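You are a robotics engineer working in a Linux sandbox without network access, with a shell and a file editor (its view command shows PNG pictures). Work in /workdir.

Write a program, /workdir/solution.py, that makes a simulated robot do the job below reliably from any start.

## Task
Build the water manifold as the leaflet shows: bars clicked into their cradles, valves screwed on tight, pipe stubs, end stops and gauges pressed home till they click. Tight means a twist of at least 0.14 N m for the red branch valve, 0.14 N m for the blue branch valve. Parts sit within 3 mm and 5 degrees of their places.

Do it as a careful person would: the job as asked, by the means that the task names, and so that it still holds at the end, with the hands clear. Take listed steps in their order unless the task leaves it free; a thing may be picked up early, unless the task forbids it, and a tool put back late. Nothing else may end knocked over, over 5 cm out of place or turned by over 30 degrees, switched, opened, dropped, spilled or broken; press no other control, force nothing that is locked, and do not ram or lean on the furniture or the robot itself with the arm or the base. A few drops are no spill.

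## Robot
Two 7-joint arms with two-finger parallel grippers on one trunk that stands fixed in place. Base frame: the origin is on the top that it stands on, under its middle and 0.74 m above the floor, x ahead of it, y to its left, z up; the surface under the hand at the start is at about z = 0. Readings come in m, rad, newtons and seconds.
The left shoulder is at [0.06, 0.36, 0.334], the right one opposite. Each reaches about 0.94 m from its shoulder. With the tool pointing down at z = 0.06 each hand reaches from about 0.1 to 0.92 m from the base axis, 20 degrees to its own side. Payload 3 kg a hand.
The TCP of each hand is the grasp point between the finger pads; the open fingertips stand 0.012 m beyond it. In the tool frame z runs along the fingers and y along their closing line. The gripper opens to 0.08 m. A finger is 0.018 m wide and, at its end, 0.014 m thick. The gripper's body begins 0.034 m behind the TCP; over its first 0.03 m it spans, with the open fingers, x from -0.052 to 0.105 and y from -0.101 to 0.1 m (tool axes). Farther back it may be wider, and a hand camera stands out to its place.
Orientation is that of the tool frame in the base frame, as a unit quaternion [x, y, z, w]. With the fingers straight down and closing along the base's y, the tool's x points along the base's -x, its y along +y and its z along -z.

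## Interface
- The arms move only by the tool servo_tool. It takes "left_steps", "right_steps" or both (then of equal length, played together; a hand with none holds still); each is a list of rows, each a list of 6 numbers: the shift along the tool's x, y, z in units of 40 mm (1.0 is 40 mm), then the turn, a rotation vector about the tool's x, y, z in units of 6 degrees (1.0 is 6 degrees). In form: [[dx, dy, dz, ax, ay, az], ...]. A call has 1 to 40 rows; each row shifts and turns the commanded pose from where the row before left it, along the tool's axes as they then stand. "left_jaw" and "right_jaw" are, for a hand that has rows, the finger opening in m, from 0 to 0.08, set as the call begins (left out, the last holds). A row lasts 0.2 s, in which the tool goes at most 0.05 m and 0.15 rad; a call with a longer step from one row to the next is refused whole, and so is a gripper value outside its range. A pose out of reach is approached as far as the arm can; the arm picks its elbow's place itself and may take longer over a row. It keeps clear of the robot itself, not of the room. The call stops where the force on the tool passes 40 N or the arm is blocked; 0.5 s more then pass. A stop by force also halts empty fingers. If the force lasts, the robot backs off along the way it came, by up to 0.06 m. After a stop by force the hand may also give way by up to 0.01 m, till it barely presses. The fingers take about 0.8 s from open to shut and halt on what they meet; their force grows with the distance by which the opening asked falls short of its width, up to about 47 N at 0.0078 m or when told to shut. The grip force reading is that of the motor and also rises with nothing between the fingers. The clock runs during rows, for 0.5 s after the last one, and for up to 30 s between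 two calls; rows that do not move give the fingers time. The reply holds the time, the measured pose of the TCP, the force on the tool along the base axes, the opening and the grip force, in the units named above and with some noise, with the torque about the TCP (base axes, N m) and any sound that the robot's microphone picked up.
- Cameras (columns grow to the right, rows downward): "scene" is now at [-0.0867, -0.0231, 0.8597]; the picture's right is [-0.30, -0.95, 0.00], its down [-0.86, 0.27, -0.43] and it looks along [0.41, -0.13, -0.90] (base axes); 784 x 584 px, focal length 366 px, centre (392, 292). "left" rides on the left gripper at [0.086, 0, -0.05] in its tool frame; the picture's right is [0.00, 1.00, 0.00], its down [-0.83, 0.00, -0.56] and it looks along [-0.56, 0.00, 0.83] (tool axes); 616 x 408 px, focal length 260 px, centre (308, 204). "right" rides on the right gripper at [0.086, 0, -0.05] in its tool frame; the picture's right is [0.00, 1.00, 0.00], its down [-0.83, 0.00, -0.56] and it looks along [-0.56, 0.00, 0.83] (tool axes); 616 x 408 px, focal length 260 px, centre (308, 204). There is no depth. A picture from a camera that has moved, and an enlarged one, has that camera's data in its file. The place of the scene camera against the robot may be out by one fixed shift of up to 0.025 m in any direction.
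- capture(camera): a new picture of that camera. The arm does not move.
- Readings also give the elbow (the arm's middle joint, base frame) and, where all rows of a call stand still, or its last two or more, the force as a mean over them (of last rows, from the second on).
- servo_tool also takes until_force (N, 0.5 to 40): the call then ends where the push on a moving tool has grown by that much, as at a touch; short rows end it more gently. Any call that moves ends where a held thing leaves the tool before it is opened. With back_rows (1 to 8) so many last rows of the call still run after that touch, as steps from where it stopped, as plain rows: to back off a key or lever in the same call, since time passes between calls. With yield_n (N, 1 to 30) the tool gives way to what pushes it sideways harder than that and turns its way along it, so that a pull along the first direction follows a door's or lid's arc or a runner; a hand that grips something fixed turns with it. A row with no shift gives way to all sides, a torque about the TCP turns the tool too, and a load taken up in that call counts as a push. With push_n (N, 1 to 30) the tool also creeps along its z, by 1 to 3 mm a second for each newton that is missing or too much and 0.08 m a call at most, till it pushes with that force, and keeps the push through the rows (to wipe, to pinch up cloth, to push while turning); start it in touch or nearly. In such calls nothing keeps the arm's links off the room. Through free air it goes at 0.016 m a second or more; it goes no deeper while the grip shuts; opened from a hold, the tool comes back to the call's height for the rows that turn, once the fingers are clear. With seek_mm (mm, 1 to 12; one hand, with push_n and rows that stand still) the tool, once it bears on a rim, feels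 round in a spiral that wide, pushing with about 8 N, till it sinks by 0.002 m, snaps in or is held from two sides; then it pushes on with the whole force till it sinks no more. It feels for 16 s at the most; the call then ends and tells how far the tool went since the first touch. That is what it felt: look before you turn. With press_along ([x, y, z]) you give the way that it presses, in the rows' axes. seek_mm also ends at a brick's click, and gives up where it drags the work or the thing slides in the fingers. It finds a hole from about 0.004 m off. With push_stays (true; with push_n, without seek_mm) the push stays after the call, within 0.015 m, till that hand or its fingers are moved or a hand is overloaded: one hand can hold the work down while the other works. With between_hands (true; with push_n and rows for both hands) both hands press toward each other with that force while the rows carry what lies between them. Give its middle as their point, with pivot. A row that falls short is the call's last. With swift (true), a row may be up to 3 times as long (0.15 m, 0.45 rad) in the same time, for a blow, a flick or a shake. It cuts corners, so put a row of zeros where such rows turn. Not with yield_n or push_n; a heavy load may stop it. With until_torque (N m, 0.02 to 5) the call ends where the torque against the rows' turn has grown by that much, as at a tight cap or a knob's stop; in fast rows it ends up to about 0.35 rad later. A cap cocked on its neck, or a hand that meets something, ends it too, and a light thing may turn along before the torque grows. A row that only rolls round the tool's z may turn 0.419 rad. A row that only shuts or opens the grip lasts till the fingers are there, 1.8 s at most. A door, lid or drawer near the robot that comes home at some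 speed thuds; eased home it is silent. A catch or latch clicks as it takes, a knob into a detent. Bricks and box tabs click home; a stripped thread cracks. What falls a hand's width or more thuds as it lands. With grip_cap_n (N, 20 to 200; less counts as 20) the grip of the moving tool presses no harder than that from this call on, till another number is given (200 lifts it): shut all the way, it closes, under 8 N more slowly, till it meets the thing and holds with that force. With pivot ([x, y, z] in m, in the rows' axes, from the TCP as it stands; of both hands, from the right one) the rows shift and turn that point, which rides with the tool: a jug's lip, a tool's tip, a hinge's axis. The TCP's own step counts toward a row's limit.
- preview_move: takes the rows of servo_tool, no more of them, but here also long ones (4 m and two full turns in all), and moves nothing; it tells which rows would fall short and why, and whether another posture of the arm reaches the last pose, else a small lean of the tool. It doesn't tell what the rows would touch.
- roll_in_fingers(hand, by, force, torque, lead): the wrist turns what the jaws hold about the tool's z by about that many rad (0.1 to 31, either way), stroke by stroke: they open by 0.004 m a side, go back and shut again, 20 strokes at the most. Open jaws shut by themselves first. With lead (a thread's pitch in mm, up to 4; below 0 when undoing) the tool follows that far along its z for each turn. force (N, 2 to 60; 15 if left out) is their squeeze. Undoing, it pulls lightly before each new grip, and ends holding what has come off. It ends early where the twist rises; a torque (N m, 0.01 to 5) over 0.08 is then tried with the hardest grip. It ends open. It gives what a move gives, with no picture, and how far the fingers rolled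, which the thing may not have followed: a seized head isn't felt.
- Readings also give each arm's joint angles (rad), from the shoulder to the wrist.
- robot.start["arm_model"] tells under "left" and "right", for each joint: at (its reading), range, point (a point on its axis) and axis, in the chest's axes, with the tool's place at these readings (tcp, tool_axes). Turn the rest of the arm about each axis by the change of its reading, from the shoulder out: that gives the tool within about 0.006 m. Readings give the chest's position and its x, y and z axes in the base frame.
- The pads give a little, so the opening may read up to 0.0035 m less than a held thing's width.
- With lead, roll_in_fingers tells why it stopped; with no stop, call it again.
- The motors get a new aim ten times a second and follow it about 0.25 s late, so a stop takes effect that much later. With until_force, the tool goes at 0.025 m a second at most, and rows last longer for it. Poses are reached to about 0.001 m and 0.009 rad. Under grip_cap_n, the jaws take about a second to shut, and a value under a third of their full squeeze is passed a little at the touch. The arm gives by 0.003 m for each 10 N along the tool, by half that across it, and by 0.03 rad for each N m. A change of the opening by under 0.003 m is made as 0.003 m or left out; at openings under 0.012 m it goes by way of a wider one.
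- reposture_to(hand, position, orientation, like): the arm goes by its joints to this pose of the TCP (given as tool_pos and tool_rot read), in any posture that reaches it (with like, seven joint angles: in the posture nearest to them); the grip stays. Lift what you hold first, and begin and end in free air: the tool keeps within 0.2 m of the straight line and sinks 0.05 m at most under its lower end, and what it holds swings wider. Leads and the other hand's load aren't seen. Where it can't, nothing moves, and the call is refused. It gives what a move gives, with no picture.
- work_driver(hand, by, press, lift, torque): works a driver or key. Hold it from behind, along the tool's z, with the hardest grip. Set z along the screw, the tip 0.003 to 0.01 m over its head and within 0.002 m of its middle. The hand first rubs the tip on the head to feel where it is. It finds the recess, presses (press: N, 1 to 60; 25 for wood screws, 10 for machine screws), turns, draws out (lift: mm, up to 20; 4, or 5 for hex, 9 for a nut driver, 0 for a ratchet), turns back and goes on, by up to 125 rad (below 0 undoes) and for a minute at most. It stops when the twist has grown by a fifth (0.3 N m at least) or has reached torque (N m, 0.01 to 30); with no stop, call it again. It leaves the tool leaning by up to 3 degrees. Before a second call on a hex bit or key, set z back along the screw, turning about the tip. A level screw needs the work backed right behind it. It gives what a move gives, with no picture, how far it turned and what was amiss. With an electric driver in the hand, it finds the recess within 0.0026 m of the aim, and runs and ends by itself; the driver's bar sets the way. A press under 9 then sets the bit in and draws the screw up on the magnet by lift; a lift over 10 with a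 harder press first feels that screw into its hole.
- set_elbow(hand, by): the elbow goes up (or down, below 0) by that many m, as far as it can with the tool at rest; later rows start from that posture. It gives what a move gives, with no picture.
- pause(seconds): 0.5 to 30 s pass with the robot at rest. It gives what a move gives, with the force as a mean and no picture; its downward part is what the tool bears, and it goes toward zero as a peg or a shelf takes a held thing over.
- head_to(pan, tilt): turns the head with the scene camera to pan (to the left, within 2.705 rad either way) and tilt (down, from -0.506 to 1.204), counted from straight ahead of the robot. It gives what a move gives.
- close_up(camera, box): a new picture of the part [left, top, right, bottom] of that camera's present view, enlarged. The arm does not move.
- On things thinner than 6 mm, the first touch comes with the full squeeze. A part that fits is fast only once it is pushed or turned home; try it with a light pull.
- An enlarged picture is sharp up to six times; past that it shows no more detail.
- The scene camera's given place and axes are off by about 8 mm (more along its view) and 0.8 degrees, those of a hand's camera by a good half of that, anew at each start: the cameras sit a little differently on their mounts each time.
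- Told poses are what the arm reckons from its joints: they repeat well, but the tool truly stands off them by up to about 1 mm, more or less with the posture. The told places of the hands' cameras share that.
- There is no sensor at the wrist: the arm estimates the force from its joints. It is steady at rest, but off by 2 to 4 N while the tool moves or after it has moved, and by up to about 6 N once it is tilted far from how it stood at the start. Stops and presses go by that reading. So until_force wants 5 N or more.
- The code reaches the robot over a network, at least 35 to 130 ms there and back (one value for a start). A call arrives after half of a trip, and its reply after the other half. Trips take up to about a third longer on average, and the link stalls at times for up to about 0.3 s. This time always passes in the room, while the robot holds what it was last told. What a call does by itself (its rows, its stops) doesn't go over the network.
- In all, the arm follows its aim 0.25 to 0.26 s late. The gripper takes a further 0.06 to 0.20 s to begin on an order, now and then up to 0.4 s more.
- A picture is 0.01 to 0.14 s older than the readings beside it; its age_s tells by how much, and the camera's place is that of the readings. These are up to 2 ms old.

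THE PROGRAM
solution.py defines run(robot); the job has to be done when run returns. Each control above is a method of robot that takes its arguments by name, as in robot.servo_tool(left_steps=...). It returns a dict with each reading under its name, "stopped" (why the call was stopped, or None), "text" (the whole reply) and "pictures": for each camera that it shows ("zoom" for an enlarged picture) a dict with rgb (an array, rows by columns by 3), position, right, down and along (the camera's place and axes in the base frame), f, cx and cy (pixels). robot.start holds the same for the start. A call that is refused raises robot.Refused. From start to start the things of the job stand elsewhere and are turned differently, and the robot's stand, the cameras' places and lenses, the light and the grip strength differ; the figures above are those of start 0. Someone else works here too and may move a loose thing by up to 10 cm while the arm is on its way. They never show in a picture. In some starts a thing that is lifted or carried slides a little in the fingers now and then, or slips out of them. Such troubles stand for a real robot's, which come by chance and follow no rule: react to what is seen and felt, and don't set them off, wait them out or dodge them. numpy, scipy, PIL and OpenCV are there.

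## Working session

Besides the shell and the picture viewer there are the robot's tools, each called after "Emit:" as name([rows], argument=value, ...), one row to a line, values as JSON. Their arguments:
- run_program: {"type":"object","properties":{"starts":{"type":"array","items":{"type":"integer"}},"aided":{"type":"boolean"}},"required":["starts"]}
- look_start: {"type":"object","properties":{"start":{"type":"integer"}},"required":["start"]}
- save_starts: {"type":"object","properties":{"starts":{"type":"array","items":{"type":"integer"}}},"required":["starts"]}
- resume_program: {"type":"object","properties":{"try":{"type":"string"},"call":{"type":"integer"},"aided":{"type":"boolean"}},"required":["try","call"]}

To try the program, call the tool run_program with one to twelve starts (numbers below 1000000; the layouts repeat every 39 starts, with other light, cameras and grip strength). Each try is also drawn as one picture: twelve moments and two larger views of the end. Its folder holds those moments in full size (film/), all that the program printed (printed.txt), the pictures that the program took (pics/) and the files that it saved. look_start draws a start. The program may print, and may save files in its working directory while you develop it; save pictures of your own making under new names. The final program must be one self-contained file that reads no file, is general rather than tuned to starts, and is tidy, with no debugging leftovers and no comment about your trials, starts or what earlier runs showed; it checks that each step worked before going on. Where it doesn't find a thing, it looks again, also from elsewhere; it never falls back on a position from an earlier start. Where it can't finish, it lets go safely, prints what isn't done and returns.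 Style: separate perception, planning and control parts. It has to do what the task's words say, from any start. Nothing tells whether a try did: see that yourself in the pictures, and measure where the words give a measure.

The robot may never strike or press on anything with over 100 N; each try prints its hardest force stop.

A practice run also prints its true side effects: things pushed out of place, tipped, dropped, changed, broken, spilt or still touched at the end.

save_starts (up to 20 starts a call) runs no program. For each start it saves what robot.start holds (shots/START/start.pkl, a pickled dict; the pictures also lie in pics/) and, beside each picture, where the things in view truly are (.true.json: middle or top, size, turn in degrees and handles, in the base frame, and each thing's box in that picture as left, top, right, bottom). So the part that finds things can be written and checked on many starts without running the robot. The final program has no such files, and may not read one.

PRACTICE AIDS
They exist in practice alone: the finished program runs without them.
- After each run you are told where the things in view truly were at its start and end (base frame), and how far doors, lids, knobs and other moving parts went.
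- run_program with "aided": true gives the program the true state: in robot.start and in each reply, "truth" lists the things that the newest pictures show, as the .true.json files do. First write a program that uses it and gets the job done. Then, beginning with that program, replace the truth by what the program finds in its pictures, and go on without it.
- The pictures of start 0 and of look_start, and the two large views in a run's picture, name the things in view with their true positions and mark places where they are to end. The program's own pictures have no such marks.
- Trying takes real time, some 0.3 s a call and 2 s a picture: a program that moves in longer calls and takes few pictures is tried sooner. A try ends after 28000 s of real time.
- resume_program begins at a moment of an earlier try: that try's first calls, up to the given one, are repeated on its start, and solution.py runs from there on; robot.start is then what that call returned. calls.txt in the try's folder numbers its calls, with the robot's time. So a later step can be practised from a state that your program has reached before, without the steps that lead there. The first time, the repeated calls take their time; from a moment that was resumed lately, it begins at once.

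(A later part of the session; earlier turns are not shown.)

```bash
cd /workdir && cat src/48_plan.py; cat dev/trace.py dev/x3.py dev/mkt.sh dev/lim.py
```

```text
# ======================================================================================
# Planning: the leaflet's steps, and the moves that take a part to its place
# ======================================================================================

# How far each part's lower end lies under the rim of what it goes on, when it is home.
DEPTHS = {"bar": 15.5 * MM, "valve": STUD_TOP - BAR_TOP, "short stub": 20 * MM, "long stub": 20 * MM,
          "end stop": 19.5 * MM, "gauge": 19.5 * MM}
PICK_LIFT = 0.07


@dataclass(eq=False)
class Place:
    """Where a part belongs, on which other place, and how far that step has got."""
    part: Thing
    base: "Place" = None
    done: bool = False

    @property
    def goals(self):
        """The poses that are as good as the part's own."""
        turns = {"bar": (0, np.pi), "valve": (0,)}.get(self.part.kind, ALL_ROUND)
        return self.part.pose @ spin(EZ, np.array(turns))


def leaflet_steps(board):
    """The places in the leaflet's order; the long stubs go at opposite ends of the two rows."""
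    places = []

    def add(kind, colour, pose, base):
        places.append(Place(Thing(kind, colour, pose), base))
        return places[-1]
    for colour, x in reversed(ROWS.items()):
        bar = add("bar", colour, board.pose @ shift(x, 0, CRADLE_FLOOR) @ spin(EZ, np.pi / 2), None)
        for k in (-1, 0, 1):
            valve = add("valve", colour, bar.part.pose @ shift(k * STUD_PITCH, 0, BAR_TOP) @ spin(EZ, np.pi / 2), bar)
            kind = "long stub" if k == (1 if colour == RED else -1) else "short stub"
            stub = add(kind, colour, valve.part.pose @ shift(z=VALVE_TOP - DEPTHS[kind]), valve)
            cap = ("gauge", WHITE) if kind == "long stub" else ("end stop", BRASS)
            add(*cap, stub.part.pose @ shift(z=LENGTHS[kind] - DEPTHS[cap[0]]), stub)
    return sorted(places, key=lambda p: list(DEPTHS).index(p.part.kind))


@dataclass
class Move:
    """One hand takes a thing and leaves it in a new pose; `way` is "mount", "carry" or "slide"."""
    thing: Thing
    grasp: Grasp
    pick: Station
    drop: Station
    way: str

    def __post_init__(self):
        self.hand = self.pick.hand
        self.target = self.drop.tool @ self.grasp.hold
        self.cost = self.grasp.cost + self.pick.cost + self.drop.cost


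def lean_of(tools):
    return np.arccos(np.clip(-tools[..., 2, 2], -1, 1))


def unreadiness(pose):
    """How many quarter turns it takes to stand a thing up."""
    return int(pose[2, 2] < 0.8) + int(pose[2, 2] < -0.8)


def varied(moves, count=3):
    """The best few of some moves that differ in where or how they leave a thing."""
    found = []
    for move in sorted(moves, key=lambda m: m.cost):
        if len(found) < count and all(np.dot(gap(move.target, m.target), (12, 0.7)) > 1 for m in found):
            found.append(move)
    return found


def rested(thing, grasp, righted):
    """The tool pose that sets a thing down on the origin, turned toward upright or as it was; None if none does."""
    thing = Thing(thing.kind, thing.colour, grasp.tool @ grasp.hold)
    if not righted:
        turn = turn_onto(thing.pose[:3, :3] @ at_rest(thing.kind, thing.pose, 0)[2, :3], EZ)
    elif thing.axis[2] < -0.8:
        turn = spin(grasp.tool[:3, 1], -80 * DEG * np.sign(grasp.tool[2, 0]))
    else:
        turn = turn_onto(thing.axis, EZ)
    closing = (turn @ grasp.tool)[:3, 1]
    if abs(closing[2]) > 0.1:
        if righted:
            return None
        turn = turn_onto(closing, closing * (1 - EZ)) @ turn  # the thing rolls into its rest by itself
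    turn = spin(EZ, -heading((turn @ grasp.tool)[:3, 1])) @ turn
    tool, bottom = turn @ grasp.tool, carry(turn, thing.points)[:, 2].min()
    fall = max(bottom + TIP_GAP - carry(tool, Load(grasp.opening).shape.corners)[:, 2].min(), 0)
    stands = thing.kind != "end stop" and not unreadiness(turn @ thing.pose)
    if fall > (1 if stands else 6) * MM or lean_of(tool) > 70 * DEG:
        return None
    return shift(*-carry(turn, thing.middle)[:2], fall - bottom) @ tool


class Workspace:
    """What one hand can do with one thing among the others."""

    def __init__(self, planner, hand, thing, others):
        self.planner, self.hand, self.thing, self.others = planner, hand, thing, others
        self.room = planner.room(hand, others)

    def picks(self):
        """The grasps that the hand can get to, with their stations, the best first."""
        room, found = self.planner.room(self.hand, self.others + [self.thing]), []
        for opening, group in itertools.groupby(sorted(grasps(self.thing), key=lambda g: g.width), lambda g: g.opening):
            group = list(group)
            found += zip(group, self.planner.stations(room, [g.tool for g in group], opening, PICK_LIFT))
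        return sorted((p for p in found if p[1]), key=lambda p: p[0].cost + p[1].cost)

    def moves(self, options, lift, way):
        """Moves for a list of options, each a grasp, its station, the tool pose to end in, and a cost."""
        found = []
        for opening in {option[0].opening for option in options}:
            group = [option for option in options if option[0].opening == opening]
            drops = self.planner.stations(self.room, [option[2] for option in group], opening, lift)
            for (grasp, pick, _, cost), drop in zip(group, drops):
                if drop:
                    drop.cost += cost
                    found.append(Move(self.thing, grasp, pick, drop, way))
        return found

    def mountings(self, place, most_lean):
        options = [(grasp, pick, tool, 5 * lean_of(tool)) for grasp, pick in self.picks if grasp.lifts
                   for tool in place.goals @ inverse(grasp.hold)
                   if lean_of(tool) < most_lean and abs(tool[2, 1]) < 0.1]
        return sorted(self.moves(options[:150], DEPTHS[self.thing.kind] + 0.03, "mount"), key=lambda m: m.cost)[:2]

    def spots(self, fitters, count=8):
        """Open places in easy reach of this arm and of one that goes on from there, with their costs."""
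        def stretch(arm):
            return ((np.linalg.norm(grid - arm.foot[:2], axis=1) - 0.45) / 0.2) ** 2
        scene = self.planner.scene
        grid = np.stack(np.meshgrid(*(np.arange(a, b, 0.02) for a, b in zip(*scene.bench))), -1).reshape(-1, 2)
        grid = grid[within(grid, scene.bench, 0.09) & (grid[:, 0] > 0.17)]
        free = KDTree(self.room.points[:, :2]).query(grid)[0]
        cost = 4 * np.exp(-(free - 0.04) / 0.04) + np.linalg.norm(grid - self.thing.middle[:2], axis=1)
        cost += stretch(self.room.arm) + np.min([stretch(arm) for arm in fitters or [self.room.arm]], axis=0)
        cost[free < 0.04] = np.inf
        found = []
        while len(found) < count and np.isfinite(cost.min()):
            found.append((np.r_[grid[cost.argmin()], 0], cost.min()))
            cost[np.linalg.norm(grid - found[-1][0][:2], axis=1) < 0.09] = np.inf
        if self.thing.kind == "bar" and fitters:
            found += [(carry(scene.board.pose, (0, y, BOARD_TOP)), 2.0) for y in (0, 0.04, -0.04)]
        return found

    def set_downs(self, righted, fitters):
        rests = [(grasp, pick, rested(self.thing, grasp, righted)) for grasp, pick in self.picks if grasp.lifts]
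        rests = [(*r, 15 * max(lean_of(r[2]) - 56 * DEG, 0)) for r in rests if r[2] is not None]
        options, spots = [], self.spots(fitters) if rests else []
        for grasp, pick, rest, steep in sorted(rests, key=lambda r: r[0].cost + r[1].cost + r[3])[:4]:
            points = Load(grasp.opening, self.thing, grasp.hold).points
            for (spot, cost), yaw in itertools.product(spots, ALL_ROUND[::2]):
                tool = shift(*spot) @ spin(EZ, yaw) @ rest
                placed = carry(tool, points)
                free = self.room.nearest(placed[placed[:, 2] > spot[2] * 2.2], 0.06).min()
                if free > 0.012 and within(placed, self.room.bench, 0.04).all():
                    options.append((grasp, pick, tool, steep + cost + 2 * np.exp(-(free - 0.012) / 0.015)))
        return varied(self.moves(options, 0.05, "carry"))

    def slides(self):
        """Moves that pull the thing along the bench into the open."""
        options, arm = [], self.room.arm
        for grasp, pick in self.picks[:2]:
            load = Load(grasp.width, self.thing, grasp.hold)
            steps = np.array([(d * flat(a), turn) for d in (0.05, 0.1, 0.16) for a in ALL_ROUND[::2]
                              for turn in (0, 0.5, -0.5)], dtype=object)
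            offsets, turns = np.stack(steps[:, 0]), steps[:, 1].astype(float)
            q, ok = np.tile(pick.low, (len(steps), 1)), np.ones(len(steps), bool)
            least = min(self.room.nearest(self.thing.points).min() - 1 * MM, 6 * MM)
            for share in np.linspace(0, 1, 13)[1:]:
                tools = frame(p=share * offsets) @ spin(EZ, share * turns, grasp.tool[:3, 3]) @ grasp.tool
                q, reached = arm.follow(q, tools)
                points = carry(tools, load.points)
                free = self.room.nearest(points).min(1)
                ok &= reached & (arm.margin(q) > 0.02) & (self.room.link_clearance(q, load) > 0) & (free > least)
                ok &= (self.room.hand_clearance(tools, load)[0] > 2 * MM) & within(points, self.room.bench, 0.02).all(1)
            options += [(grasp, pick, tool, 4 * np.exp(-room / 0.015)) for tool, room in zip(tools[ok], free[ok])]
        return varied(self.moves(options, 0.05, "slide"), 4)

    def passable(self, move):
        """Whether the thing can be taken from the one station to the other."""
        load = Load(move.grasp.width, move.thing, move.grasp.hold)
        return move.way == "slide" or Router(self.room, load, move.pick.posture, move.drop.posture).route() is not None


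class Planner:
    """Chooses the next move from what is known of the room."""

    def __init__(self, arms, scene, posture_of):
        self.arms, self.scene, self.posture_of = arms, scene, posture_of
        self.shunned = []  # stations that did not work out

    def room(self, hand, things):
        return Room(self.arms[hand], things, self.arms[other(hand)].balls(PARKS), self.scene.bench)

    def stations(self, room, tools, opening, lift):
        """Stations for some tool poses; those near ones that did not work out cost more."""
        found = stations(room, np.array(tools).reshape(-1, 4, 4), Load(opening), lift, self.posture_of(room.arm.hand))
        for station, bad in itertools.product(filter(None, found), self.shunned):
            distance, angle = gap(station.tool, bad.tool)
            station.cost += 3 * (station.hand == bad.hand and distance < 0.03 and angle < 0.5)
        return found

    def over(self, point, others, opening, lift=0.05):
        """For each hand, its stations that point straight down at a point."""
        tools = frame(pointing_down(ALL_ROUND), point)
        return {hand: list(filter(None, self.stations(self.room(hand, others), tools, opening, lift))) for hand in HANDS}

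    def free_roll(self, station, opening):
        """How far a hand can roll back and on at a station, by its last joint alone."""
        room, load = self.room(station.hand, self.scene.things), Load(opening)
        arm, rolls = room.arm, np.arange(-60, 61) * 5 * DEG
        q = station.low + np.outer(rolls, np.eye(7)[6] * (arm.axes[6] @ arm.tool[:3, 2]))
        clear = (q[:, 6] > arm.low[6] + 0.15) & (q[:, 6] < arm.high[6] - 0.15)
        clear[clear] = room.link_clearance(q[clear], load) > 0
        clear[clear] = np.isfinite(crowding(room, station.tool @ spin(EZ, rolls[clear]), load, station.lift))
        back, on = (np.argmin(np.r_[side, False]) for side in (clear[59::-1], clear[61:]))
        return rolls[60 - back], rolls[60 + on]

    def turning_station(self, point, opening):
        """A station over a point where a hand has room to roll, with that room; None if there is none."""
        options = [(station, *self.free_roll(station, opening)) for found in self.over(point, self.scene.things, opening).values()
                   for station in sorted(found, key=lambda s: s.cost)[:9:2]]
        return min((o for o in options if o[2] - o[1] > 79 * DEG), key=lambda o: o[0].cost + 10 / (o[2] - o[1]), default=None)

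    def fitters(self, place, others):
        """The arms that can work at a place."""
        found = self.over(carry(place.part.pose, TOP_GRIPS[place.part.kind][0] * EZ), others, 0.04)
        return [self.arms[hand] for hand in HANDS if len(found[hand]) > 3]

    def plan(self, thing, place, others, spare, patience=None):
        """The first move of a thing's way to its place, with up to `spare` moves that only shift it.

        Without a place, the thing is just put out of the way.
        """
        spaces = {hand: Workspace(self, hand, thing, others) for hand in HANDS}
        patience = patience or itertools.repeat(True, 24)

        def leads_on(move, left):
            rest = at_rest(thing.kind, move.target, max(carry(move.target, thing.shape.corners)[:, 2].min(), 0))
            return next(patience, False) and self.plan(Thing(thing.kind, thing.colour, rest), place, others, left, patience)

        def first(moves_of, left=None):
            for move in sorted((m for space in spaces.values() for m in moves_of(space)), key=lambda m: m.cost):
                if spaces[move.hand].passable(move) and (left is None or not place or leads_on(move, left)):
                    return move
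            return None
        heavy = thing.kind in ("bar", "valve")
        move = place and first(lambda space: space.mountings(place, (31 if heavy else 63) * DEG))
        if move or (standing(thing) and not spare):
            return move
        fitters = self.fitters(place, others) if place else []
        if not standing(thing) and thing.kind not in LENGTHS:
            move = first(lambda space: space.set_downs(True, fitters), spare)
        if not move and place and thing.kind == "bar":
            move = first(lambda space: space.mountings(place, 63 * DEG))
        if not move and spare:
            move = first(lambda space: space.set_downs(False, fitters), spare - 1) or first(Workspace.slides, spare - 1)
        return move

    def next_move(self, place):
        """A move for the handiest part of the right kind, else one that clears a neighbour away."""
        parts = [t for t in self.scene.loose if (t.kind, t.colour) == (place.part.kind, place.part.colour)]
        parts.sort(key=lambda t: (not self.scene.on_board(t), unreadiness(t.pose), np.linalg.norm(t.middle - place.part.middle)))
        neighbours = [t for t in self.scene.loose if t.kind != "rack" and not t.racked and t not in parts and any(
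            np.linalg.norm(t.middle - part.middle) < 0.06 + part.shape.radius + t.shape.radius for part in parts)]
        strays = list(filter(self.scene.on_board, parts))
        tries = [(t, place, spare) for group in (strays, parts[len(strays):]) for spare in (0, 1, 2) for t in group]
        tries += [(t, None, 1) for t in parts + neighbours]
        moves = (self.plan(thing, goal, without(self.scene.things, thing), spare) for thing, goal, spare in tries)
        return next(filter(None, moves), None)

    def hemmed_in(self, places):
        """The loose parts by the board that the manifold will keep the hands from, once it has grown."""
        board, order = self.scene.board, list(DEPTHS)
        for thing in [t for t in self.scene.loose if t.kind in ("valve", "end stop", "gauge")]:
            if board.shape.distance(carry(inverse(board.pose), thing.points)).min() < 0.09:
                built = self.scene.fixed + [p.part for p in places if order.index(p.part.kind) <= order.index(thing.kind)]
                if not any(g.cost + s.cost < 8 for hand in HANDS for g, s in Workspace(self, hand, thing, built).picks):
                    yield thing


# ---------------- development tracing ----------------
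import time,pickle,traceback,os
_L=open('log.txt','w');_J={}
def _log(*a):
    t=_J['job'].body.reading['t'] if _J else 0
    print('%6.1f #%d'%(t,_J.get('n',0)),*a,file=_L,flush=True)
def _mm(v): return np.round(np.asarray(v)*1000,1).tolist()
def _dg(v): return np.round(np.asarray(v)/DEG,1).tolist()
def _d(A,B):
    D=inverse(A)@B;return _mm(D[:3,3]),_dg(rotvec(D[:3,:3]))
def _wrap(cls,name,before=None,after=None):
    old=getattr(cls,name)
    def new(self,*a,**k):
        c=before(self,*a,**k) if before else None
        r=old(self,*a,**k)
        if after: after(self,c,r,*a,**k)
        return r
    setattr(cls,name,new)
def _wire(v,things,name):
    im=np.ascontiguousarray(v.rgb[...,::-1])
    for t in things:
        P,n,i=outline(v,t,things,count=500)
        for u in v.project(P).round().astype(int): im[u[1],u[0]]=(0,255,0)
    cv2.imwrite('o%04d_%s.jpg'%(_J['n'],name),im)
class _R:
    def __init__(s,r): s.r=r;s.start=r.start;s.Refused=r.Refused
    def __getattr__(s,n):
        f=getattr(s.r,n)
        def g(**k):
            _J['n']=_J.get('n',0)+1
            try: r=f(**k)
            except s.r.Refused as e: _J['n']-=1;_log('REFUSED',n,str(e)[:40]);raise
            for p in (r.get('pictures') or {}).values(): p['nums']=[_J.get('p',0)];_J['p']=_J.get('p',0)+1
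            if n=='roll_in_fingers' or r.get('heard') or r.get('stopped'):
                h=k.get('hand') or ('left' if 'left_steps' in k else 'right')
                st=str(r.get('stopped'));st=st.replace('the force on the tool changed by as much as was asked','touch').split(';')[0][-70:]
                _log('   ',n[:5],st,'heard',r.get('heard'),'pos',_mm(r.get(h+'_tool_pos',0)),'F',r.get(h+'_force'),'w',r.get(h+'_gripper_width'),*(('rolled',r.get('fingers rolled'),r.get('strokes'),'M',r.get(h+'_moment')) if n[0:2]=='ro' else ()))
            return r
        return g
def _scene(j): return [(t.kind,t.colour,t.pose) for t in j.scene.things]
_wrap(Pilot,'survey',None,lambda s,c,r:(_log('survey',len(s.scene.loose),'missing',dict(s.scene.missing()),'board',_mm(s.scene.board.pose[:3,3]),[_d(np.eye(4),c.mount) for c in s.cameras.values()]),pickle.dump(_scene(s),open('scene.pkl','wb'))))
_wrap(Pilot,'look_over',lambda s,p:_log('LOOK_OVER',_mm(p)))
_wrap(Pilot,'look_everywhere',lambda s,p:_log('LOOK_EVERYWHERE',dict(s.scene.missing())))
_wrap(Planner,'next_move',lambda s,p:time.process_time(),lambda s,c,m,p:(_log('PLAN',p.part,'%.0fs'%(time.process_time()-c),*((m.hand,m.way,m.thing,_mm(m.thing.middle),'w',_mm(m.grasp.width),'lean',_dg([lean_of(m.pick.tool),lean_of(m.drop.tool)]),'to',_mm(m.drop.tool[:3,3]),'cost %.1f'%m.cost) if m else ('NONE',))),pickle.dump(_scene(s),open('scene_last.pkl','wb'))))
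_fp=Body.fine_picture
def _fine(s,h): p=_fp(s,h);p['nums']=list(range(p['nums'][0],p['nums'][0]+4));return p
Body.fine_picture=_fine
def _cv(s,c,v,shot): v.spec=(shot.picture.get('nums'),s.mount,s.cast,[carry(v.told@inverse(s.on_tool),f.corners) for f in hand_shape(round(shot.opening/MM)).solids[:4]],shot.balls);v.cam=s
_wrap(Camera,'view',None,_cv)
_D=open('dump.pkl','wb')
def _dump(tag,views,things,extra): pickle.dump((tag,_J['n'],[(v.spec[0],v.cam.mount)+v.spec[2:] for v in views],[(t.kind,t.colour,t.pose) for t in things],extra),_D);_D.flush()
def _str(s,c,r,views,*a):
    new=[t for t in s.loose if t not in c[0]];_log('  STRAYS %.0fs'%(time.process_time()-c[1]),[(str(t),_mm(t.middle),t.pose[2,:3].round(2).tolist()) for t in new],'missing',dict(s.missing()))
    if views: _wire(views[0],s.things,'stray')
_wrap(Scene,'add_strays',lambda s,v,*a:(_dump('stray',v,s.things,a),(list(s.loose),time.process_time()))[1],_str)
_wrap(Scene,'confirm',None,lambda s,c,r,t,v:r or (_log('  UNCONFIRMED',t,_mm(t.middle)),_wire(v[0],s.things,'unconf')))
def _upd(s,c,r,views,*a):
    new=[t for t in s.loose if t not in c];gone=[t for t in c if t not in s.loose]
    if a and views and (new or gone):
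        _log('  update new',[(str(t),_mm(t.middle),round(t.axis[2],1)) for t in new],'gone',[(str(t),_mm(t.middle)) for t in gone]);_wire(views[0],s.things,'upd')
_wrap(Scene,'update',lambda s,v,*a:(_dump('update',v,s.things,a[:2]),list(s.loose))[1],_upd)
_wrap(Fitter,'approach',None,lambda s,c,r,m:_log('  approach',None if r is None else _d(m.grasp.tool,r)))
_wrap(Fitter,'take',None,lambda s,c,r,m,t:_log('  took w',s.body.width(m.hand),s.body.reading[m.hand+'_gripper_force']))
_fih=fit_in_hand
def fit_in_hand(thing,tool,w,views,others):
    p=thing.pose;_dump('hold',views,others,(thing.kind,thing.colour,p,tool,w));r=_fih(thing,tool,w,views,others);D=inverse(tool)@thing.pose@inverse(p)@tool
    _log('  hold %.2f'%r,_mm(D[:3,3]),_dg(rotvec(D[:3,:3])));_J['views']=views;_wire(views[-1],[thing]+others,'hold');return r
def _aim(s,c,r,p):
    _J['home']=r;part=r@s.hold;_log('  aim part-nominal',_mm(part[:3,3]-p.part.pose[:3,3]),'tool',_mm(r[:3,3]))
_wrap(Fitter,'aim',None,_aim)
_wrap(Fitter,'seek',None,lambda s,c,r,h,home:_log('  SEEK left',_mm(r),_mm(s.body.tool(h)[:3,3]-home[:3,3])))
_wrap(Fitter,'press',None,lambda s,c,r,h,z,*m:_log('  press',r,'F',(s.body.force(h)-z).round(0).tolist(),'zero',z.round(0).tolist()))
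def _rel(s,lift):
    if s.move.way=='mount' and 'home' in _J: _log('  release at home+',_mm(s.body.tool(s.move.hand)[:3,3]-_J['home'][:3,3]),_d(_J['home'],s.body.tool(s.move.hand))[1])
_wrap(Fitter,'release',_rel)
_wrap(Fitter,'press_home',lambda s,p:_log('PRESS_HOME',p))
_wrap(Screwer,'study',None,lambda s,c,r,h,v,a:_log('  valve %.2f'%r[1],*_d(v.pose,r[0].pose)))
_wrap(Screwer,'screw',lambda s,p:_log('SCREW',p.part,_mm(p.part.pose[:3,3])),lambda s,c,r,p:_log('  screwed',p.done))
_wrap(Planner,'turning_station',None,lambda s,c,r,*a:_log('  turning',r and (r[0].hand,_dg(r[1:]),round(r[0].cost,1))))
_wrap(Fitter,'put_on',None,lambda s,c,r,p:_log('  on: above',_mm(r[1]),'F',(s.body.force(s.move.hand)-r[0]).round(1).tolist()))
_wrap(Fitter,'shuffle',None,lambda s,c,r,h,z,a:_log('  SHUFFLE',_mm(s.body.tool(h)[:3,3]-_J['home'][:3,3])))
_wrap(Body,'reaches',None,lambda s,c,r,h,g:r or _log('  NO REACH',h,_mm(g[:3,3]),s.posture(h).tolist()))
def _sw(s,c,r,h,q,*a):
    if np.abs(s.posture(h)-q).max()>.3: _log('  POSTURE OFF',h,q.round(2).tolist(),s.posture(h).round(2).tolist())
_wrap(Body,'swing',None,_sw)
_C=open('calls.pkl','wb')
def _call(s,c,r,name,**k):
    pickle.dump((_J['n'],name,k,{a:b for a,b in r.items() if a not in('pictures','text')}),_C);_C.flush()
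_wrap(Body,'call',None,_call)
_wrap(Job,'recover',lambda s,h,e:_log('SETBACK',h,e,'w',s.body.width(h)))
def run(robot):
    t0=time.time();job=_J['job']=Job(_R(robot))
    try: job.work()
    except Exception as e: _log('CRASH',traceback.format_exc());print('CRASH',repr(e))
    job.finish();_log('END',[str(p.part) for p in job.places if not p.done],'real',round(time.time()-t0),'cpu',round(time.process_time()))
_ls=leaflet_steps
def leaflet_steps(b): return [p for p in _ls(b) if p.part.colour==BLUE and p.part.kind in('bar','valve')]
def _grip_tight(job,place):
    """hand down on a tight valve, square to the lever; jaws open"""
    S=job.screwer;body=job.body;valve=place.part
    station,back,on=job.planner.turning_station(carry(valve.pose,S.HEIGHT*EZ),S.OPENING);hand=station.hand;across=min(on-back,np.pi)
    job.fitter.go(station,S.OPENING);body.roll(hand,back+across);seen,score=S.study(hand,valve,-across)
    sq=(heading(body.tool(hand)[:3,0])-heading(seen.pose[:3,0]))%S.FLATS+S.FLATS;body.roll(hand,sq)
    tool=frame(pointing_down(heading(-body.tool(hand)[:3,0])),(*seen.pose[:2,3],station.tool[2,3]));job.fitter.lower(hand,tool);body.settle(hand,tool)
    free=body.tool(hand)[:3,3];body.stay(hand,2);z=body.force(hand);body.stay(hand,jaw=0.0);body.stay(hand,2);body.nudge(hand,(body.tool(hand)[:3,3]-free)*(1,1,0))
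    return hand,z
def _undo(job,place):
    body=job.body;hand,z=_grip_tight(job,place);out=[];h0=heading(body.tool(hand)[:3,0]);m0=body.moment(hand)[2]
    for a in [.7]*12+[-.7]*30:
        body.servo(hand,[[0,0,0,0,0,a/6]]+[[0.]*6]*2);out.append((round(-wrap(heading(body.tool(hand)[:3,0])-h0)/DEG,1),round(body.moment(hand)[2]-m0,2),round(body.width(hand)*1e3,1)))
    _log('UNDO',[tuple(map(float,o)) for o in out]);body.stay(hand,jaw=.036);job.fitter.lift(hand,.05)
def _pops(job,place):
    body=job.body;ax=job.scene.board.pose[:3,:3]
    for name,way,step in (('along',ax[:,1],.4),('across',ax[:,0],.3),('-across',-ax[:,0],.3),('up',EZ,.6)):
        hand,z=_grip_tight(job,place);c=body.clicks;p0=body.tool(hand)[:3,3];out=[];k=0
        for k in range(1,16):
            body.nudge(hand,way*step*MM);out.append((round(float((body.tool(hand)[:3,3]-p0)@way*1e3),1),round(float((z-body.force(hand))@way),1)))
            if body.clicks<c or abs(out[-1][1])>22: break
        popped=body.clicks<c;body.nudge(hand,-way*step*MM*k);back=body.clicks-c;body.stay(hand,jaw=.036);job.fitter.lift(hand,.05)
        _log('POP',name,popped,out,'after return',back,'after release',body.clicks-c)
        if body.clicks<c: _log('  re-press',job.fitter.press_home(place.part))
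_w=Job.work
def _work(s):
    _w(s);v=s.places[1:]
    if all(p.done for p in v): _undo(s,v[0]);_pops(s,v[1]);_undo(s,v[2]);_undo(s,v[1])
Job.work=_work
#!/bin/bash
# traced build; optional extra file
cd /workdir; cat src/*.py dev/trace.py $1 > solution.py; python3 -m pyflakes solution.py 2>/dev/null | head; python3 -c "import ast;ast.parse(open('solution.py').read())"
_ls=leaflet_steps
def leaflet_steps(b): return [p for p in _ls(b) if p.part.kind=='bar' or (p.part.colour in(BLUE,WHITE,BRASS) and p.part.pose[0,3]>b.pose[0,3] and p.part.pose[1,3]<b.pose[1,3]+.04)]
```

```bash
cd /workdir && for s in 0 1; do echo == $s; cut -c1-330 runs/032_start$s/log.txt | grep -v -e '^.*hold 0' -e 'approach' -e 'took w' | head -90; done
```

```text
== 0
  92.2 #95 survey 22 missing {} board [314.0, -149.5, 0.1] [([-3.8, -2.6, 1.7], [0.5, -0.1, 0.1]), ([0.1, -1.8, 2.8], [-0.1, -0.0, -0.2])]
  92.2 #95 PLAN blue bar 3s right mount blue bar [302.1, -477.0, 20.0] w 28.0 lean [0.0, 0.1] to [361.3, -149.3, 38.1] cost 5.2
 159.4 #122   aim part-nominal [0.7, 0.4, 0.0] tool [363.3, -152.0, 38.1]
 162.3 #126   aim part-nominal [-0.7, 0.4, 0.0] tool [361.8, -151.6, 38.1]
 178.8 #137   on: above 3.6 F [-0.9, 5.3, 7.5]
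 188.4 #144   SHUFFLE [-0.2, 2.0, 1.7]
 195.6 #150     servo None heard snap pos [361.8, -150.2, 36.1] F [-3.0, -5.2, 10.8] w 0.028
 197.0 #150   press True F [-2.0, -2.0, 17.0] zero [0.0, -1.0, -6.0]
 198.4 #151   release at home+ [-0.0, 1.3, -2.0] [0.0, -0.3, 0.4]
 201.6 #153 PLAN blue valve 3s right carry blue valve [586.4, -536.0, 14.0] w 24.5 lean [39.0, 51.0] to [574.6, -505.1, 60.3] cost 6.9
 240.4 #181 PLAN blue valve 1s right mount blue valve [566.7, -503.8, 29.1] w 24.5 lean [0.0, 0.1] to [361.5, -229.2, 105.2] cost 3.3
 245.8 #186   update new [('gauge', [578.0, -470.9, 20.0], np.float64(-1.0))] gone []
 261.7 #199   aim part-nominal [-0.1, 0.6, 0.0] tool [363.5, -229.6, 105.3]
 265.0 #203   aim part-nominal [-0.1, 0.6, 0.0] tool [363.5, -229.3, 105.5]
 278.4 #212   on: above 6.0 F [-2.6, -1.8, 8.8]
 278.4 #212   press True F [-3.0, -2.0, 9.0] zero [0.0, 1.0, -3.0]
 281.1 #214   release at home+ [-0.6, -0.1, 6.0] [-0.0, 0.2, 0.1]
 284.3 #216 SCREW blue valve [361.5, -229.3, 48.2]
 284.3 #216   turning ('left', [-40.0, 265.0], np.float64(2.4))
 305.4 #232   valve 0.63 [-1.5, 0.7, 6.0] [0.0, -0.0, -1.7]
 412.7 #313   screwed True
 412.7 #313 PLAN blue valve 3s right carry blue valve [80.2, -499.7, 14.0] w 24.5 lean [44.0, 46.0] to [189.2, -732.0, 60.6] cost 5.6
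 439.4 #329 REFUSED reposture_to it found no way there; nothing moved
 455.4 #342 PLAN blue valve 1s right mount blue valve [189.6, -726.1, 29.1] w 24.5 lean [0.0, 0.1] to [361.3, -149.2, 105.1] cost 2.5
 483.2 #363   aim part-nominal [-0.1, 0.7, 0.0] tool [362.1, -149.6, 105.2]
 486.6 #367   aim part-nominal [0.3, 0.7, 0.0] tool [362.2, -149.6, 105.4]
 500.2 #376   on: above 6.2 F [-4.6, -2.2, 9.2]
 500.2 #376   press True F [-5.0, -2.0, 9.0] zero [2.0, -0.0, -1.0]
 501.6 #377   release at home+ [-0.5, 0.1, 6.2] [0.1, -0.0, 0.1]
 504.3 #379 SCREW blue valve [361.3, -149.3, 48.1]
 504.3 #379   turning ('right', [-230.0, 75.0], np.float64(2.1))
 512.6 #389   valve 0.62 [0.5, 0.1, 5.9] [-0.0, -0.0, -2.3]
 623.3 #473   screwed True
 623.3 #473 PLAN blue valve 7s left carry blue valve [142.8, -231.8, 14.0] w 58.1 lean [15.0, 15.0] to [533.9, 413.0, 16.1] cost 7.4
 677.0 #505 PLAN blue valve 2s left carry blue valve [531.0, 413.1, 14.0] w 37.0 lean [30.0, 60.0] to [533.3, 413.2, 28.0] cost 9.3
 714.5 #531 PLAN blue valve 1s left mount blue valve [531.4, 414.4, 29.1] w 24.5 lean [0.0, 0.1] to [361.1, -69.2, 105.0] cost 2.1
 721.3 #537   update new [('gauge', [545.6, 390.1, 20.0], np.float64(-1.0))] gone []
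 736.6 #550   aim part-nominal [2.9, -0.8, 0.0] tool [362.6, -70.1, 105.0]
 739.8 #554   aim part-nominal [2.7, -1.0, 0.0] tool [362.7, -70.2, 105.0]
 751.6 #563     servo  row 3 (left hand): it sank and bears again, or is held from two sides heard None pos [360.8, -69.7, 110.3] F [0.2, -0.9, 0.4] w 0.0244
 756.0 #563   SEEK left 5.3 [-1.9, 0.5, 5.3]
 756.0 #563   on: above 5.3 F [-0.4, 2.1, 7.6]
 756.0 #563   press True F [-0.0, 2.0, 8.0] zero [1.0, -0.0, -1.0]
 756.0 #563   release at home+ [-1.9, 0.5, 5.3] [-0.1, 0.5, -0.5]
 758.3 #565 SCREW blue valve [361.1, -69.3, 48.0]
 758.3 #565   turning ('left', [-230.0, 75.0], np.float64(2.0))
 765.9 #575   valve 0.65 [-1.7, 0.5, 6.1] [-0.0, -0.0, -0.2]
 878.9 #660   screwed True
 878.9 #660   turning ('left', [-225.0, 80.0], np.float64(2.0))
 886.7 #670   valve 0.62 [-1.6, 0.8, 0.6] [-0.0, 0.0, -1.5]
 948.4 #721 UNDO [(0.6, -0.12, 23.5), (1.1, 0.06, 23.2), (1.7, 0.04, 23.2), (2.7, 0.08, 23.2), (3.4, 0.01, 23.0), (4.1, -0.03, 23.0), (4.9, -0.04, 22.7), (5.3, -0.01, 22.7), (6.1, 0.01, 22.7), (6.4, 0.19, 22.7), (7.1, 0.34, 22.7), (7.6, 0.37, 22.7), (7.5, 0.14, 22.7), (7.1, -0.12, 22.7), (6.4, -0.26, 22.7), (5.9, -0.13, 22.7), (
 951.0 #723   turning ('left', [-55.0, 250.0], np.float64(2.0))
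 959.9 #733   valve 0.60 [-1.7, 0.6, 0.7] [-0.0, 0.0, -0.0]
 997.9 #760 POP along False [(0.0, -0.3), (0.0, -0.4), (0.1, 2.5), (0.1, 2.5), (0.1, 2.5), (0.1, 5.0), (0.1, 5.0), (0.1, 5.0), (0.2, 7.7), (0.2, 7.7), (0.2, 12.3), (0.2, 12.3), (0.2, 12.3), (0.2, 12.2), (0.3, 15.2)] after return 0 after release 0
 997.9 #760   turning ('left', [-45.0, 260.0], np.float64(2.0))
1007.1 #770   valve 0.63 [-1.7, 0.8, 0.7] [-0.0, 0.0, -0.8]
1044.1 #797 POP across False [(0.1, 3.7), (0.1, 3.8), (0.1, 3.7), (0.1, 3.7), (0.1, 6.1), (0.1, 6.1), (0.1, 6.0), (0.1, 8.2), (0.1, 8.3), (0.1, 8.3), (0.1, 8.3), (0.2, 10.8), (0.2, 10.7), (0.2, 10.7), (0.2, 10.6)] after return 0 after release 0
1044.1 #797   turning ('left', [-45.0, 260.0], np.float64(2.0))
1053.2 #807   valve 0.62 [-1.6, 0.9, 0.6] [-0.0, -0.0, -1.0]
1091.2 #834 POP -across False [(-0.0, 1.9), (-0.0, 2.2), (-0.0, 2.2), (-0.0, 2.2), (0.1, 4.7), (0.1, 4.9), (0.1, 4.9), (0.1, 4.9), (0.1, 7.3), (0.1, 7.3), (0.1, 7.2), (0.1, 9.8), (0.1, 9.8), (0.1, 9.8), (0.1, 9.8)] after return 0 after release 0
1091.2 #834   turning ('left', [-45.0, 260.0], np.float64(2.0))
1100.3 #844   valve 0.65 [-1.6, 0.7, 0.7] [-0.0, -0.0, -0.5]
1136.0 #869 POP up False [(0.0, 0.0), (0.0, 2.8), (0.0, 5.9), (0.0, 6.3), (0.0, 9.1), (0.0, 9.5), (0.0, 12.4), (0.0, 15.4), (0.0, 15.8), (0.0, 18.6), (0.0, 19.0), (0.0, 21.3), (0.2, 23.2)] after return 0 after release 0
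1136.0 #869   turning ('left', [-55.0, 250.0], np.float64(2.0))
1145.1 #879   valve 0.65 [-1.7, 0.6, 0.9] [0.0, 0.0, -0.5]
1207.4 #930 UNDO [(0.5, 0.04, 23.5), (1.2, 0.03, 23.5), (2.3, 0.03, 23.2), (2.9, -0.05, 23.2), (3.8, -0.07, 23.0), (4.4, -0.1, 23.0), (4.9, -0.12, 23.0), (6.1, -0.17, 22.7), (6.2, -0.09, 22.7), (6.6, 0.03, 22.7), (7.4, 0.04, 22.7), (8.0, 0.2, 22.7), (7.8, -0.27, 22.7), (7.2, -0.26, 22.7), (6.6, -0.18, 22.7), (6.1, -0.24, 22.7), 
1210.0 #932   turning ('left', [-45.0, 260.0], np.float64(2.0))
1219.1 #942   valve 0.64 [-1.6, 0.7, 0.7] [0.0, 0.0, 0.1]
1281.8 #993 UNDO [(0.6, 0.01, 23.5), (1.2, 0.08, 23.5), (1.7, 0.15, 23.5), (2.7, 0.15, 23.2), (3.4, 0.07, 23.0), (4.3, 0.15, 23.0), (4.9, 0.06, 23.0), (5.8, -0.15, 23.0), (6.2, -0.1, 22.7), (6.9, -0.03, 22.7), (7.4, -0.04, 22.7), (7.9, 0.2, 22.7), (7.8, -0.17, 22.7), (7.3, -0.18, 22.7), (6.6, -0.12, 22.7), (6.0, -0.19, 22.7), (5
1292.0 #998 END [] real 1393 cpu 83
== 1
 110.4 #100 survey 22 missing {} board [313.3, -251.0, 0.9] [([0.1, 3.0, -6.2], [-0.1, 0.0, 0.5]), ([1.9, 3.8, 8.4], [-0.1, -0.4, -0.3])]
 110.4 #100 PLAN blue bar 25s right slide blue bar [108.9, -481.1, 14.0] w 40.0 lean [15.0, 15.0] to [188.3, -631.8, 16.1] cost 14.9
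 174.1 #118 PLAN blue bar 9s right carry blue bar [109.2, -640.5, 14.0] w 40.0 lean [0.0, 0.0] to [180.7, -800.9, 14.2] cost 4.9
 224.5 #149 PLAN blue bar 4s right carry blue bar [181.3, -801.5, 14.0] w 20.0 lean [44.0, 46.0] to [180.7, -704.0, 44.8] cost 9.0
 265.2 #176     servo stopped in row 3 (right hand): touch heard None pos [180.9, -707.8, 49.8] F [1.2, 1.0, -3.6] w 0.0198
 269.0 #178     servo stopped in row 1 (right hand): touch heard None pos [180.8, -707.5, 49.7] F [0.3, 1.3, -3.3] w 0.0198
 273.7 #182 PLAN blue bar 2s right mount blue bar [180.4, -689.3, 20.0] w 28.0 lean [0.0, 0.0] to [360.6, -231.0, 38.9] cost 3.9
 303.5 #205   aim part-nominal [1.2, -0.8, 0.0] tool [362.5, -233.7, 38.6]
 306.9 #209   aim part-nominal [0.8, -0.5, -0.0] tool [362.1, -233.0, 38.6]
 323.8 #220   on: above 3.1 F [-2.3, 5.4, 13.3]
 335.1 #228   SHUFFLE [-0.1, 2.0, 2.3]
 336.6 #230     servo None heard snap pos [361.8, -231.9, 37.7] F [-4.7, -7.1, 7.0] w 0.0281
 338.0 #230   press True F [-3.0, -6.0, 12.0] zero [-0.0, -0.0, -5.0]
 342.2 #233   release at home+ [-0.3, 1.1, -0.9] [0.0, 0.1, 0.2]
 345.5 #235 PLAN blue valve 4s right carry blue valve [477.1, -615.3, 14.0] w 24.5 lean [39.0, 51.0] to [180.0, -806.0, 60.3] cost 10.0
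 392.1 #266 PLAN blue valve 1s right mount blue valve [181.4, -799.2, 29.1] w 24.5 lean [0.0, 0.0] to [360.7, -330.9, 106.0] cost 4.1
 418.4 #285   aim part-nominal [0.1, 1.0, -0.0] tool [361.3, -329.5, 105.2]
 421.9 #289   aim part-nominal [-0.4, 0.8, -0.0] tool [361.4, -329.4, 105.2]
 436.0 #298   on: above 5.1 F [-0.4, -2.7, 7.6]
 436.0 #298   press True F [-0.0, -3.0, 8.0] zero [0.0, 1.0, -2.0]
 436.0 #298   release at home+ [0.7, -0.3, 5.1] [-0.0, 0.1, 0.1]
 439.1 #300 SCREW blue valve [360.7, -331.0, 49.0]
 439.1 #300   turning ('left', [-40.0, 265.0], np.float64(2.5))
 464.6 #318   valve 0.48 [-1.7, -1.5, 4.3] [0.0, 0.0, 1.6]
 580.9 #402   screwed True
 580.9 #402 PLAN blue valve 7s right carry blue valve [438.3, -373.2, 14.0] w 58.1 lean [0.0, 0.0] to [180.7, -796.9, 14.2] cost 4.6
 640.7 #435 PLAN blue valve 3s right carry blue valve [179.7, -800.9, 14.0] w 24.5 lean [44.0, 46.0] to [180.1, -805.9, 60.6] cost 4.9
 661.6 #448 REFUSED reposture_to it found no way there; nothing moved
 678.8 #461 PLAN blue valve 1s right mount blue valve [182.1, -801.0, 29.1] w 24.5 lean [0.0, 0.0] to [360.5, -250.9, 106.0] cost 3.4
 705.2 #480   aim part-nominal [-0.0, 0.0, -0.0] tool [360.9, -250.2, 105.4]
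 708.6 #484   aim part-nominal [-0.1, -0.1, 0.0] tool [361.1, -250.3, 105.4]
 722.6 #493   on: above 5.3 F [-2.0, 1.8, 8.9]
 722.6 #493   press True F [-2.0, 2.0, 9.0] zero [0.0, 0.0, -2.0]
 724.0 #494   release at home+ [0.4, 0.3, 5.3] [0.2, -0.4, 0.2]
 726.9 #496 SCREW blue valve [360.6, -251.0, 49.0]
 726.9 #496   turning ('left', [-40.0, 265.0], np.float64(2.4))
 747.0 #511   valve 0.35 [-1.3, -1.1, 3.2] [-0.0, -0.0, 1.7]
 747.0 #511 SETBACK left the blue valve is not on its stud w 0.0356
 748.9 #512 LOOK_OVER [360.7, -251.0, 161.1]
 763.0 #524 SCREW blue valve [360.6, -251.0, 49.0]
 763.0 #524   turning ('left', [-40.0, 265.0], np.float64(2.4))
 783.1 #539   valve 0.32 [-1.2, -1.1, 2.9] [0.0, -0.0, 1.6]
 783.1 #539 SETBACK left the blue valve is not on its stud w 0.0356
 785.0 #540 LOOK_OVER [360.4, -251.3, 161.0]
 796.7 #551 SCREW blue valve [360.6, -251.0, 49.0]
 796.7 #551   turning ('left', [-40.0, 265.0], np.float64(2.4))
 816.9 #566   valve 0.31 [-1.1, -0.9, 2.5] [0.0, -0.0, 1.7]
 816.9 #566 SETBACK left the blue valve is not on its stud w 0.0356
 818.8 #567 LOOK_OVER [360.3, -250.8, 160.8]
 831.3 #578 PLAN blue valve 5s right carry blue valve [604.1, -619.1, 14.0] w 58.1 lean [0.0, 0.0] to [178.7, -804.4, 14.2] cost 4.5
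 844.2 #584   update new [('blue valve', [520.7, -607.2, 14.0], np.float64(0.0))] gone [('blue valve', [604.1, -619.1, 14.0])]
 844.2 #584 PLAN blue valve 4s right carry blue valve [520.7, -607.2, 14.0] w 24.5 lean [39.0, 51.0] to [180.0, -806.0, 60.3] cost 8.1
 895.7 #615 PLAN blue valve 1s right mount blue valve [180.9, -799.4, 29.1] w 24.5 lean [0.0, 0.0] to [360.4, -170.9, 105.9] cost 2.5
 923.0 #635   aim part-nominal [0.0, -0.5, 0.0] tool [360.6, -170.8, 105.9]
 926.3 #639   aim part-nominal [-0.0, -0.4, -0.0] tool [361.7, -170.7, 104.6]
 940.1 #648   on: above 6.0 F [-0.1, 0.8, 6.1]
 940.1 #648   press True F [-0.0, 1.0, 6.0] zero [1.0, 2.0, -1.0]
 940.1 #648   release at home+ [0.1, 0.9, 6.0] [-0.0, -0.0, -0.2]
 943.0 #650 SCREW blue valve [360.5, -171.0, 48.9]
 943.0 #650   turning ('right', [-230.0, 75.0], np.float64(2.1))
 950.7 #660   valve 0.64 [0.2, -0.2, 5.1] [0.0, -0.0, 3.0]
1067.6 #744   screwed True
1071.9 #746 END ['blue valve'] real 1201 cpu 138
```

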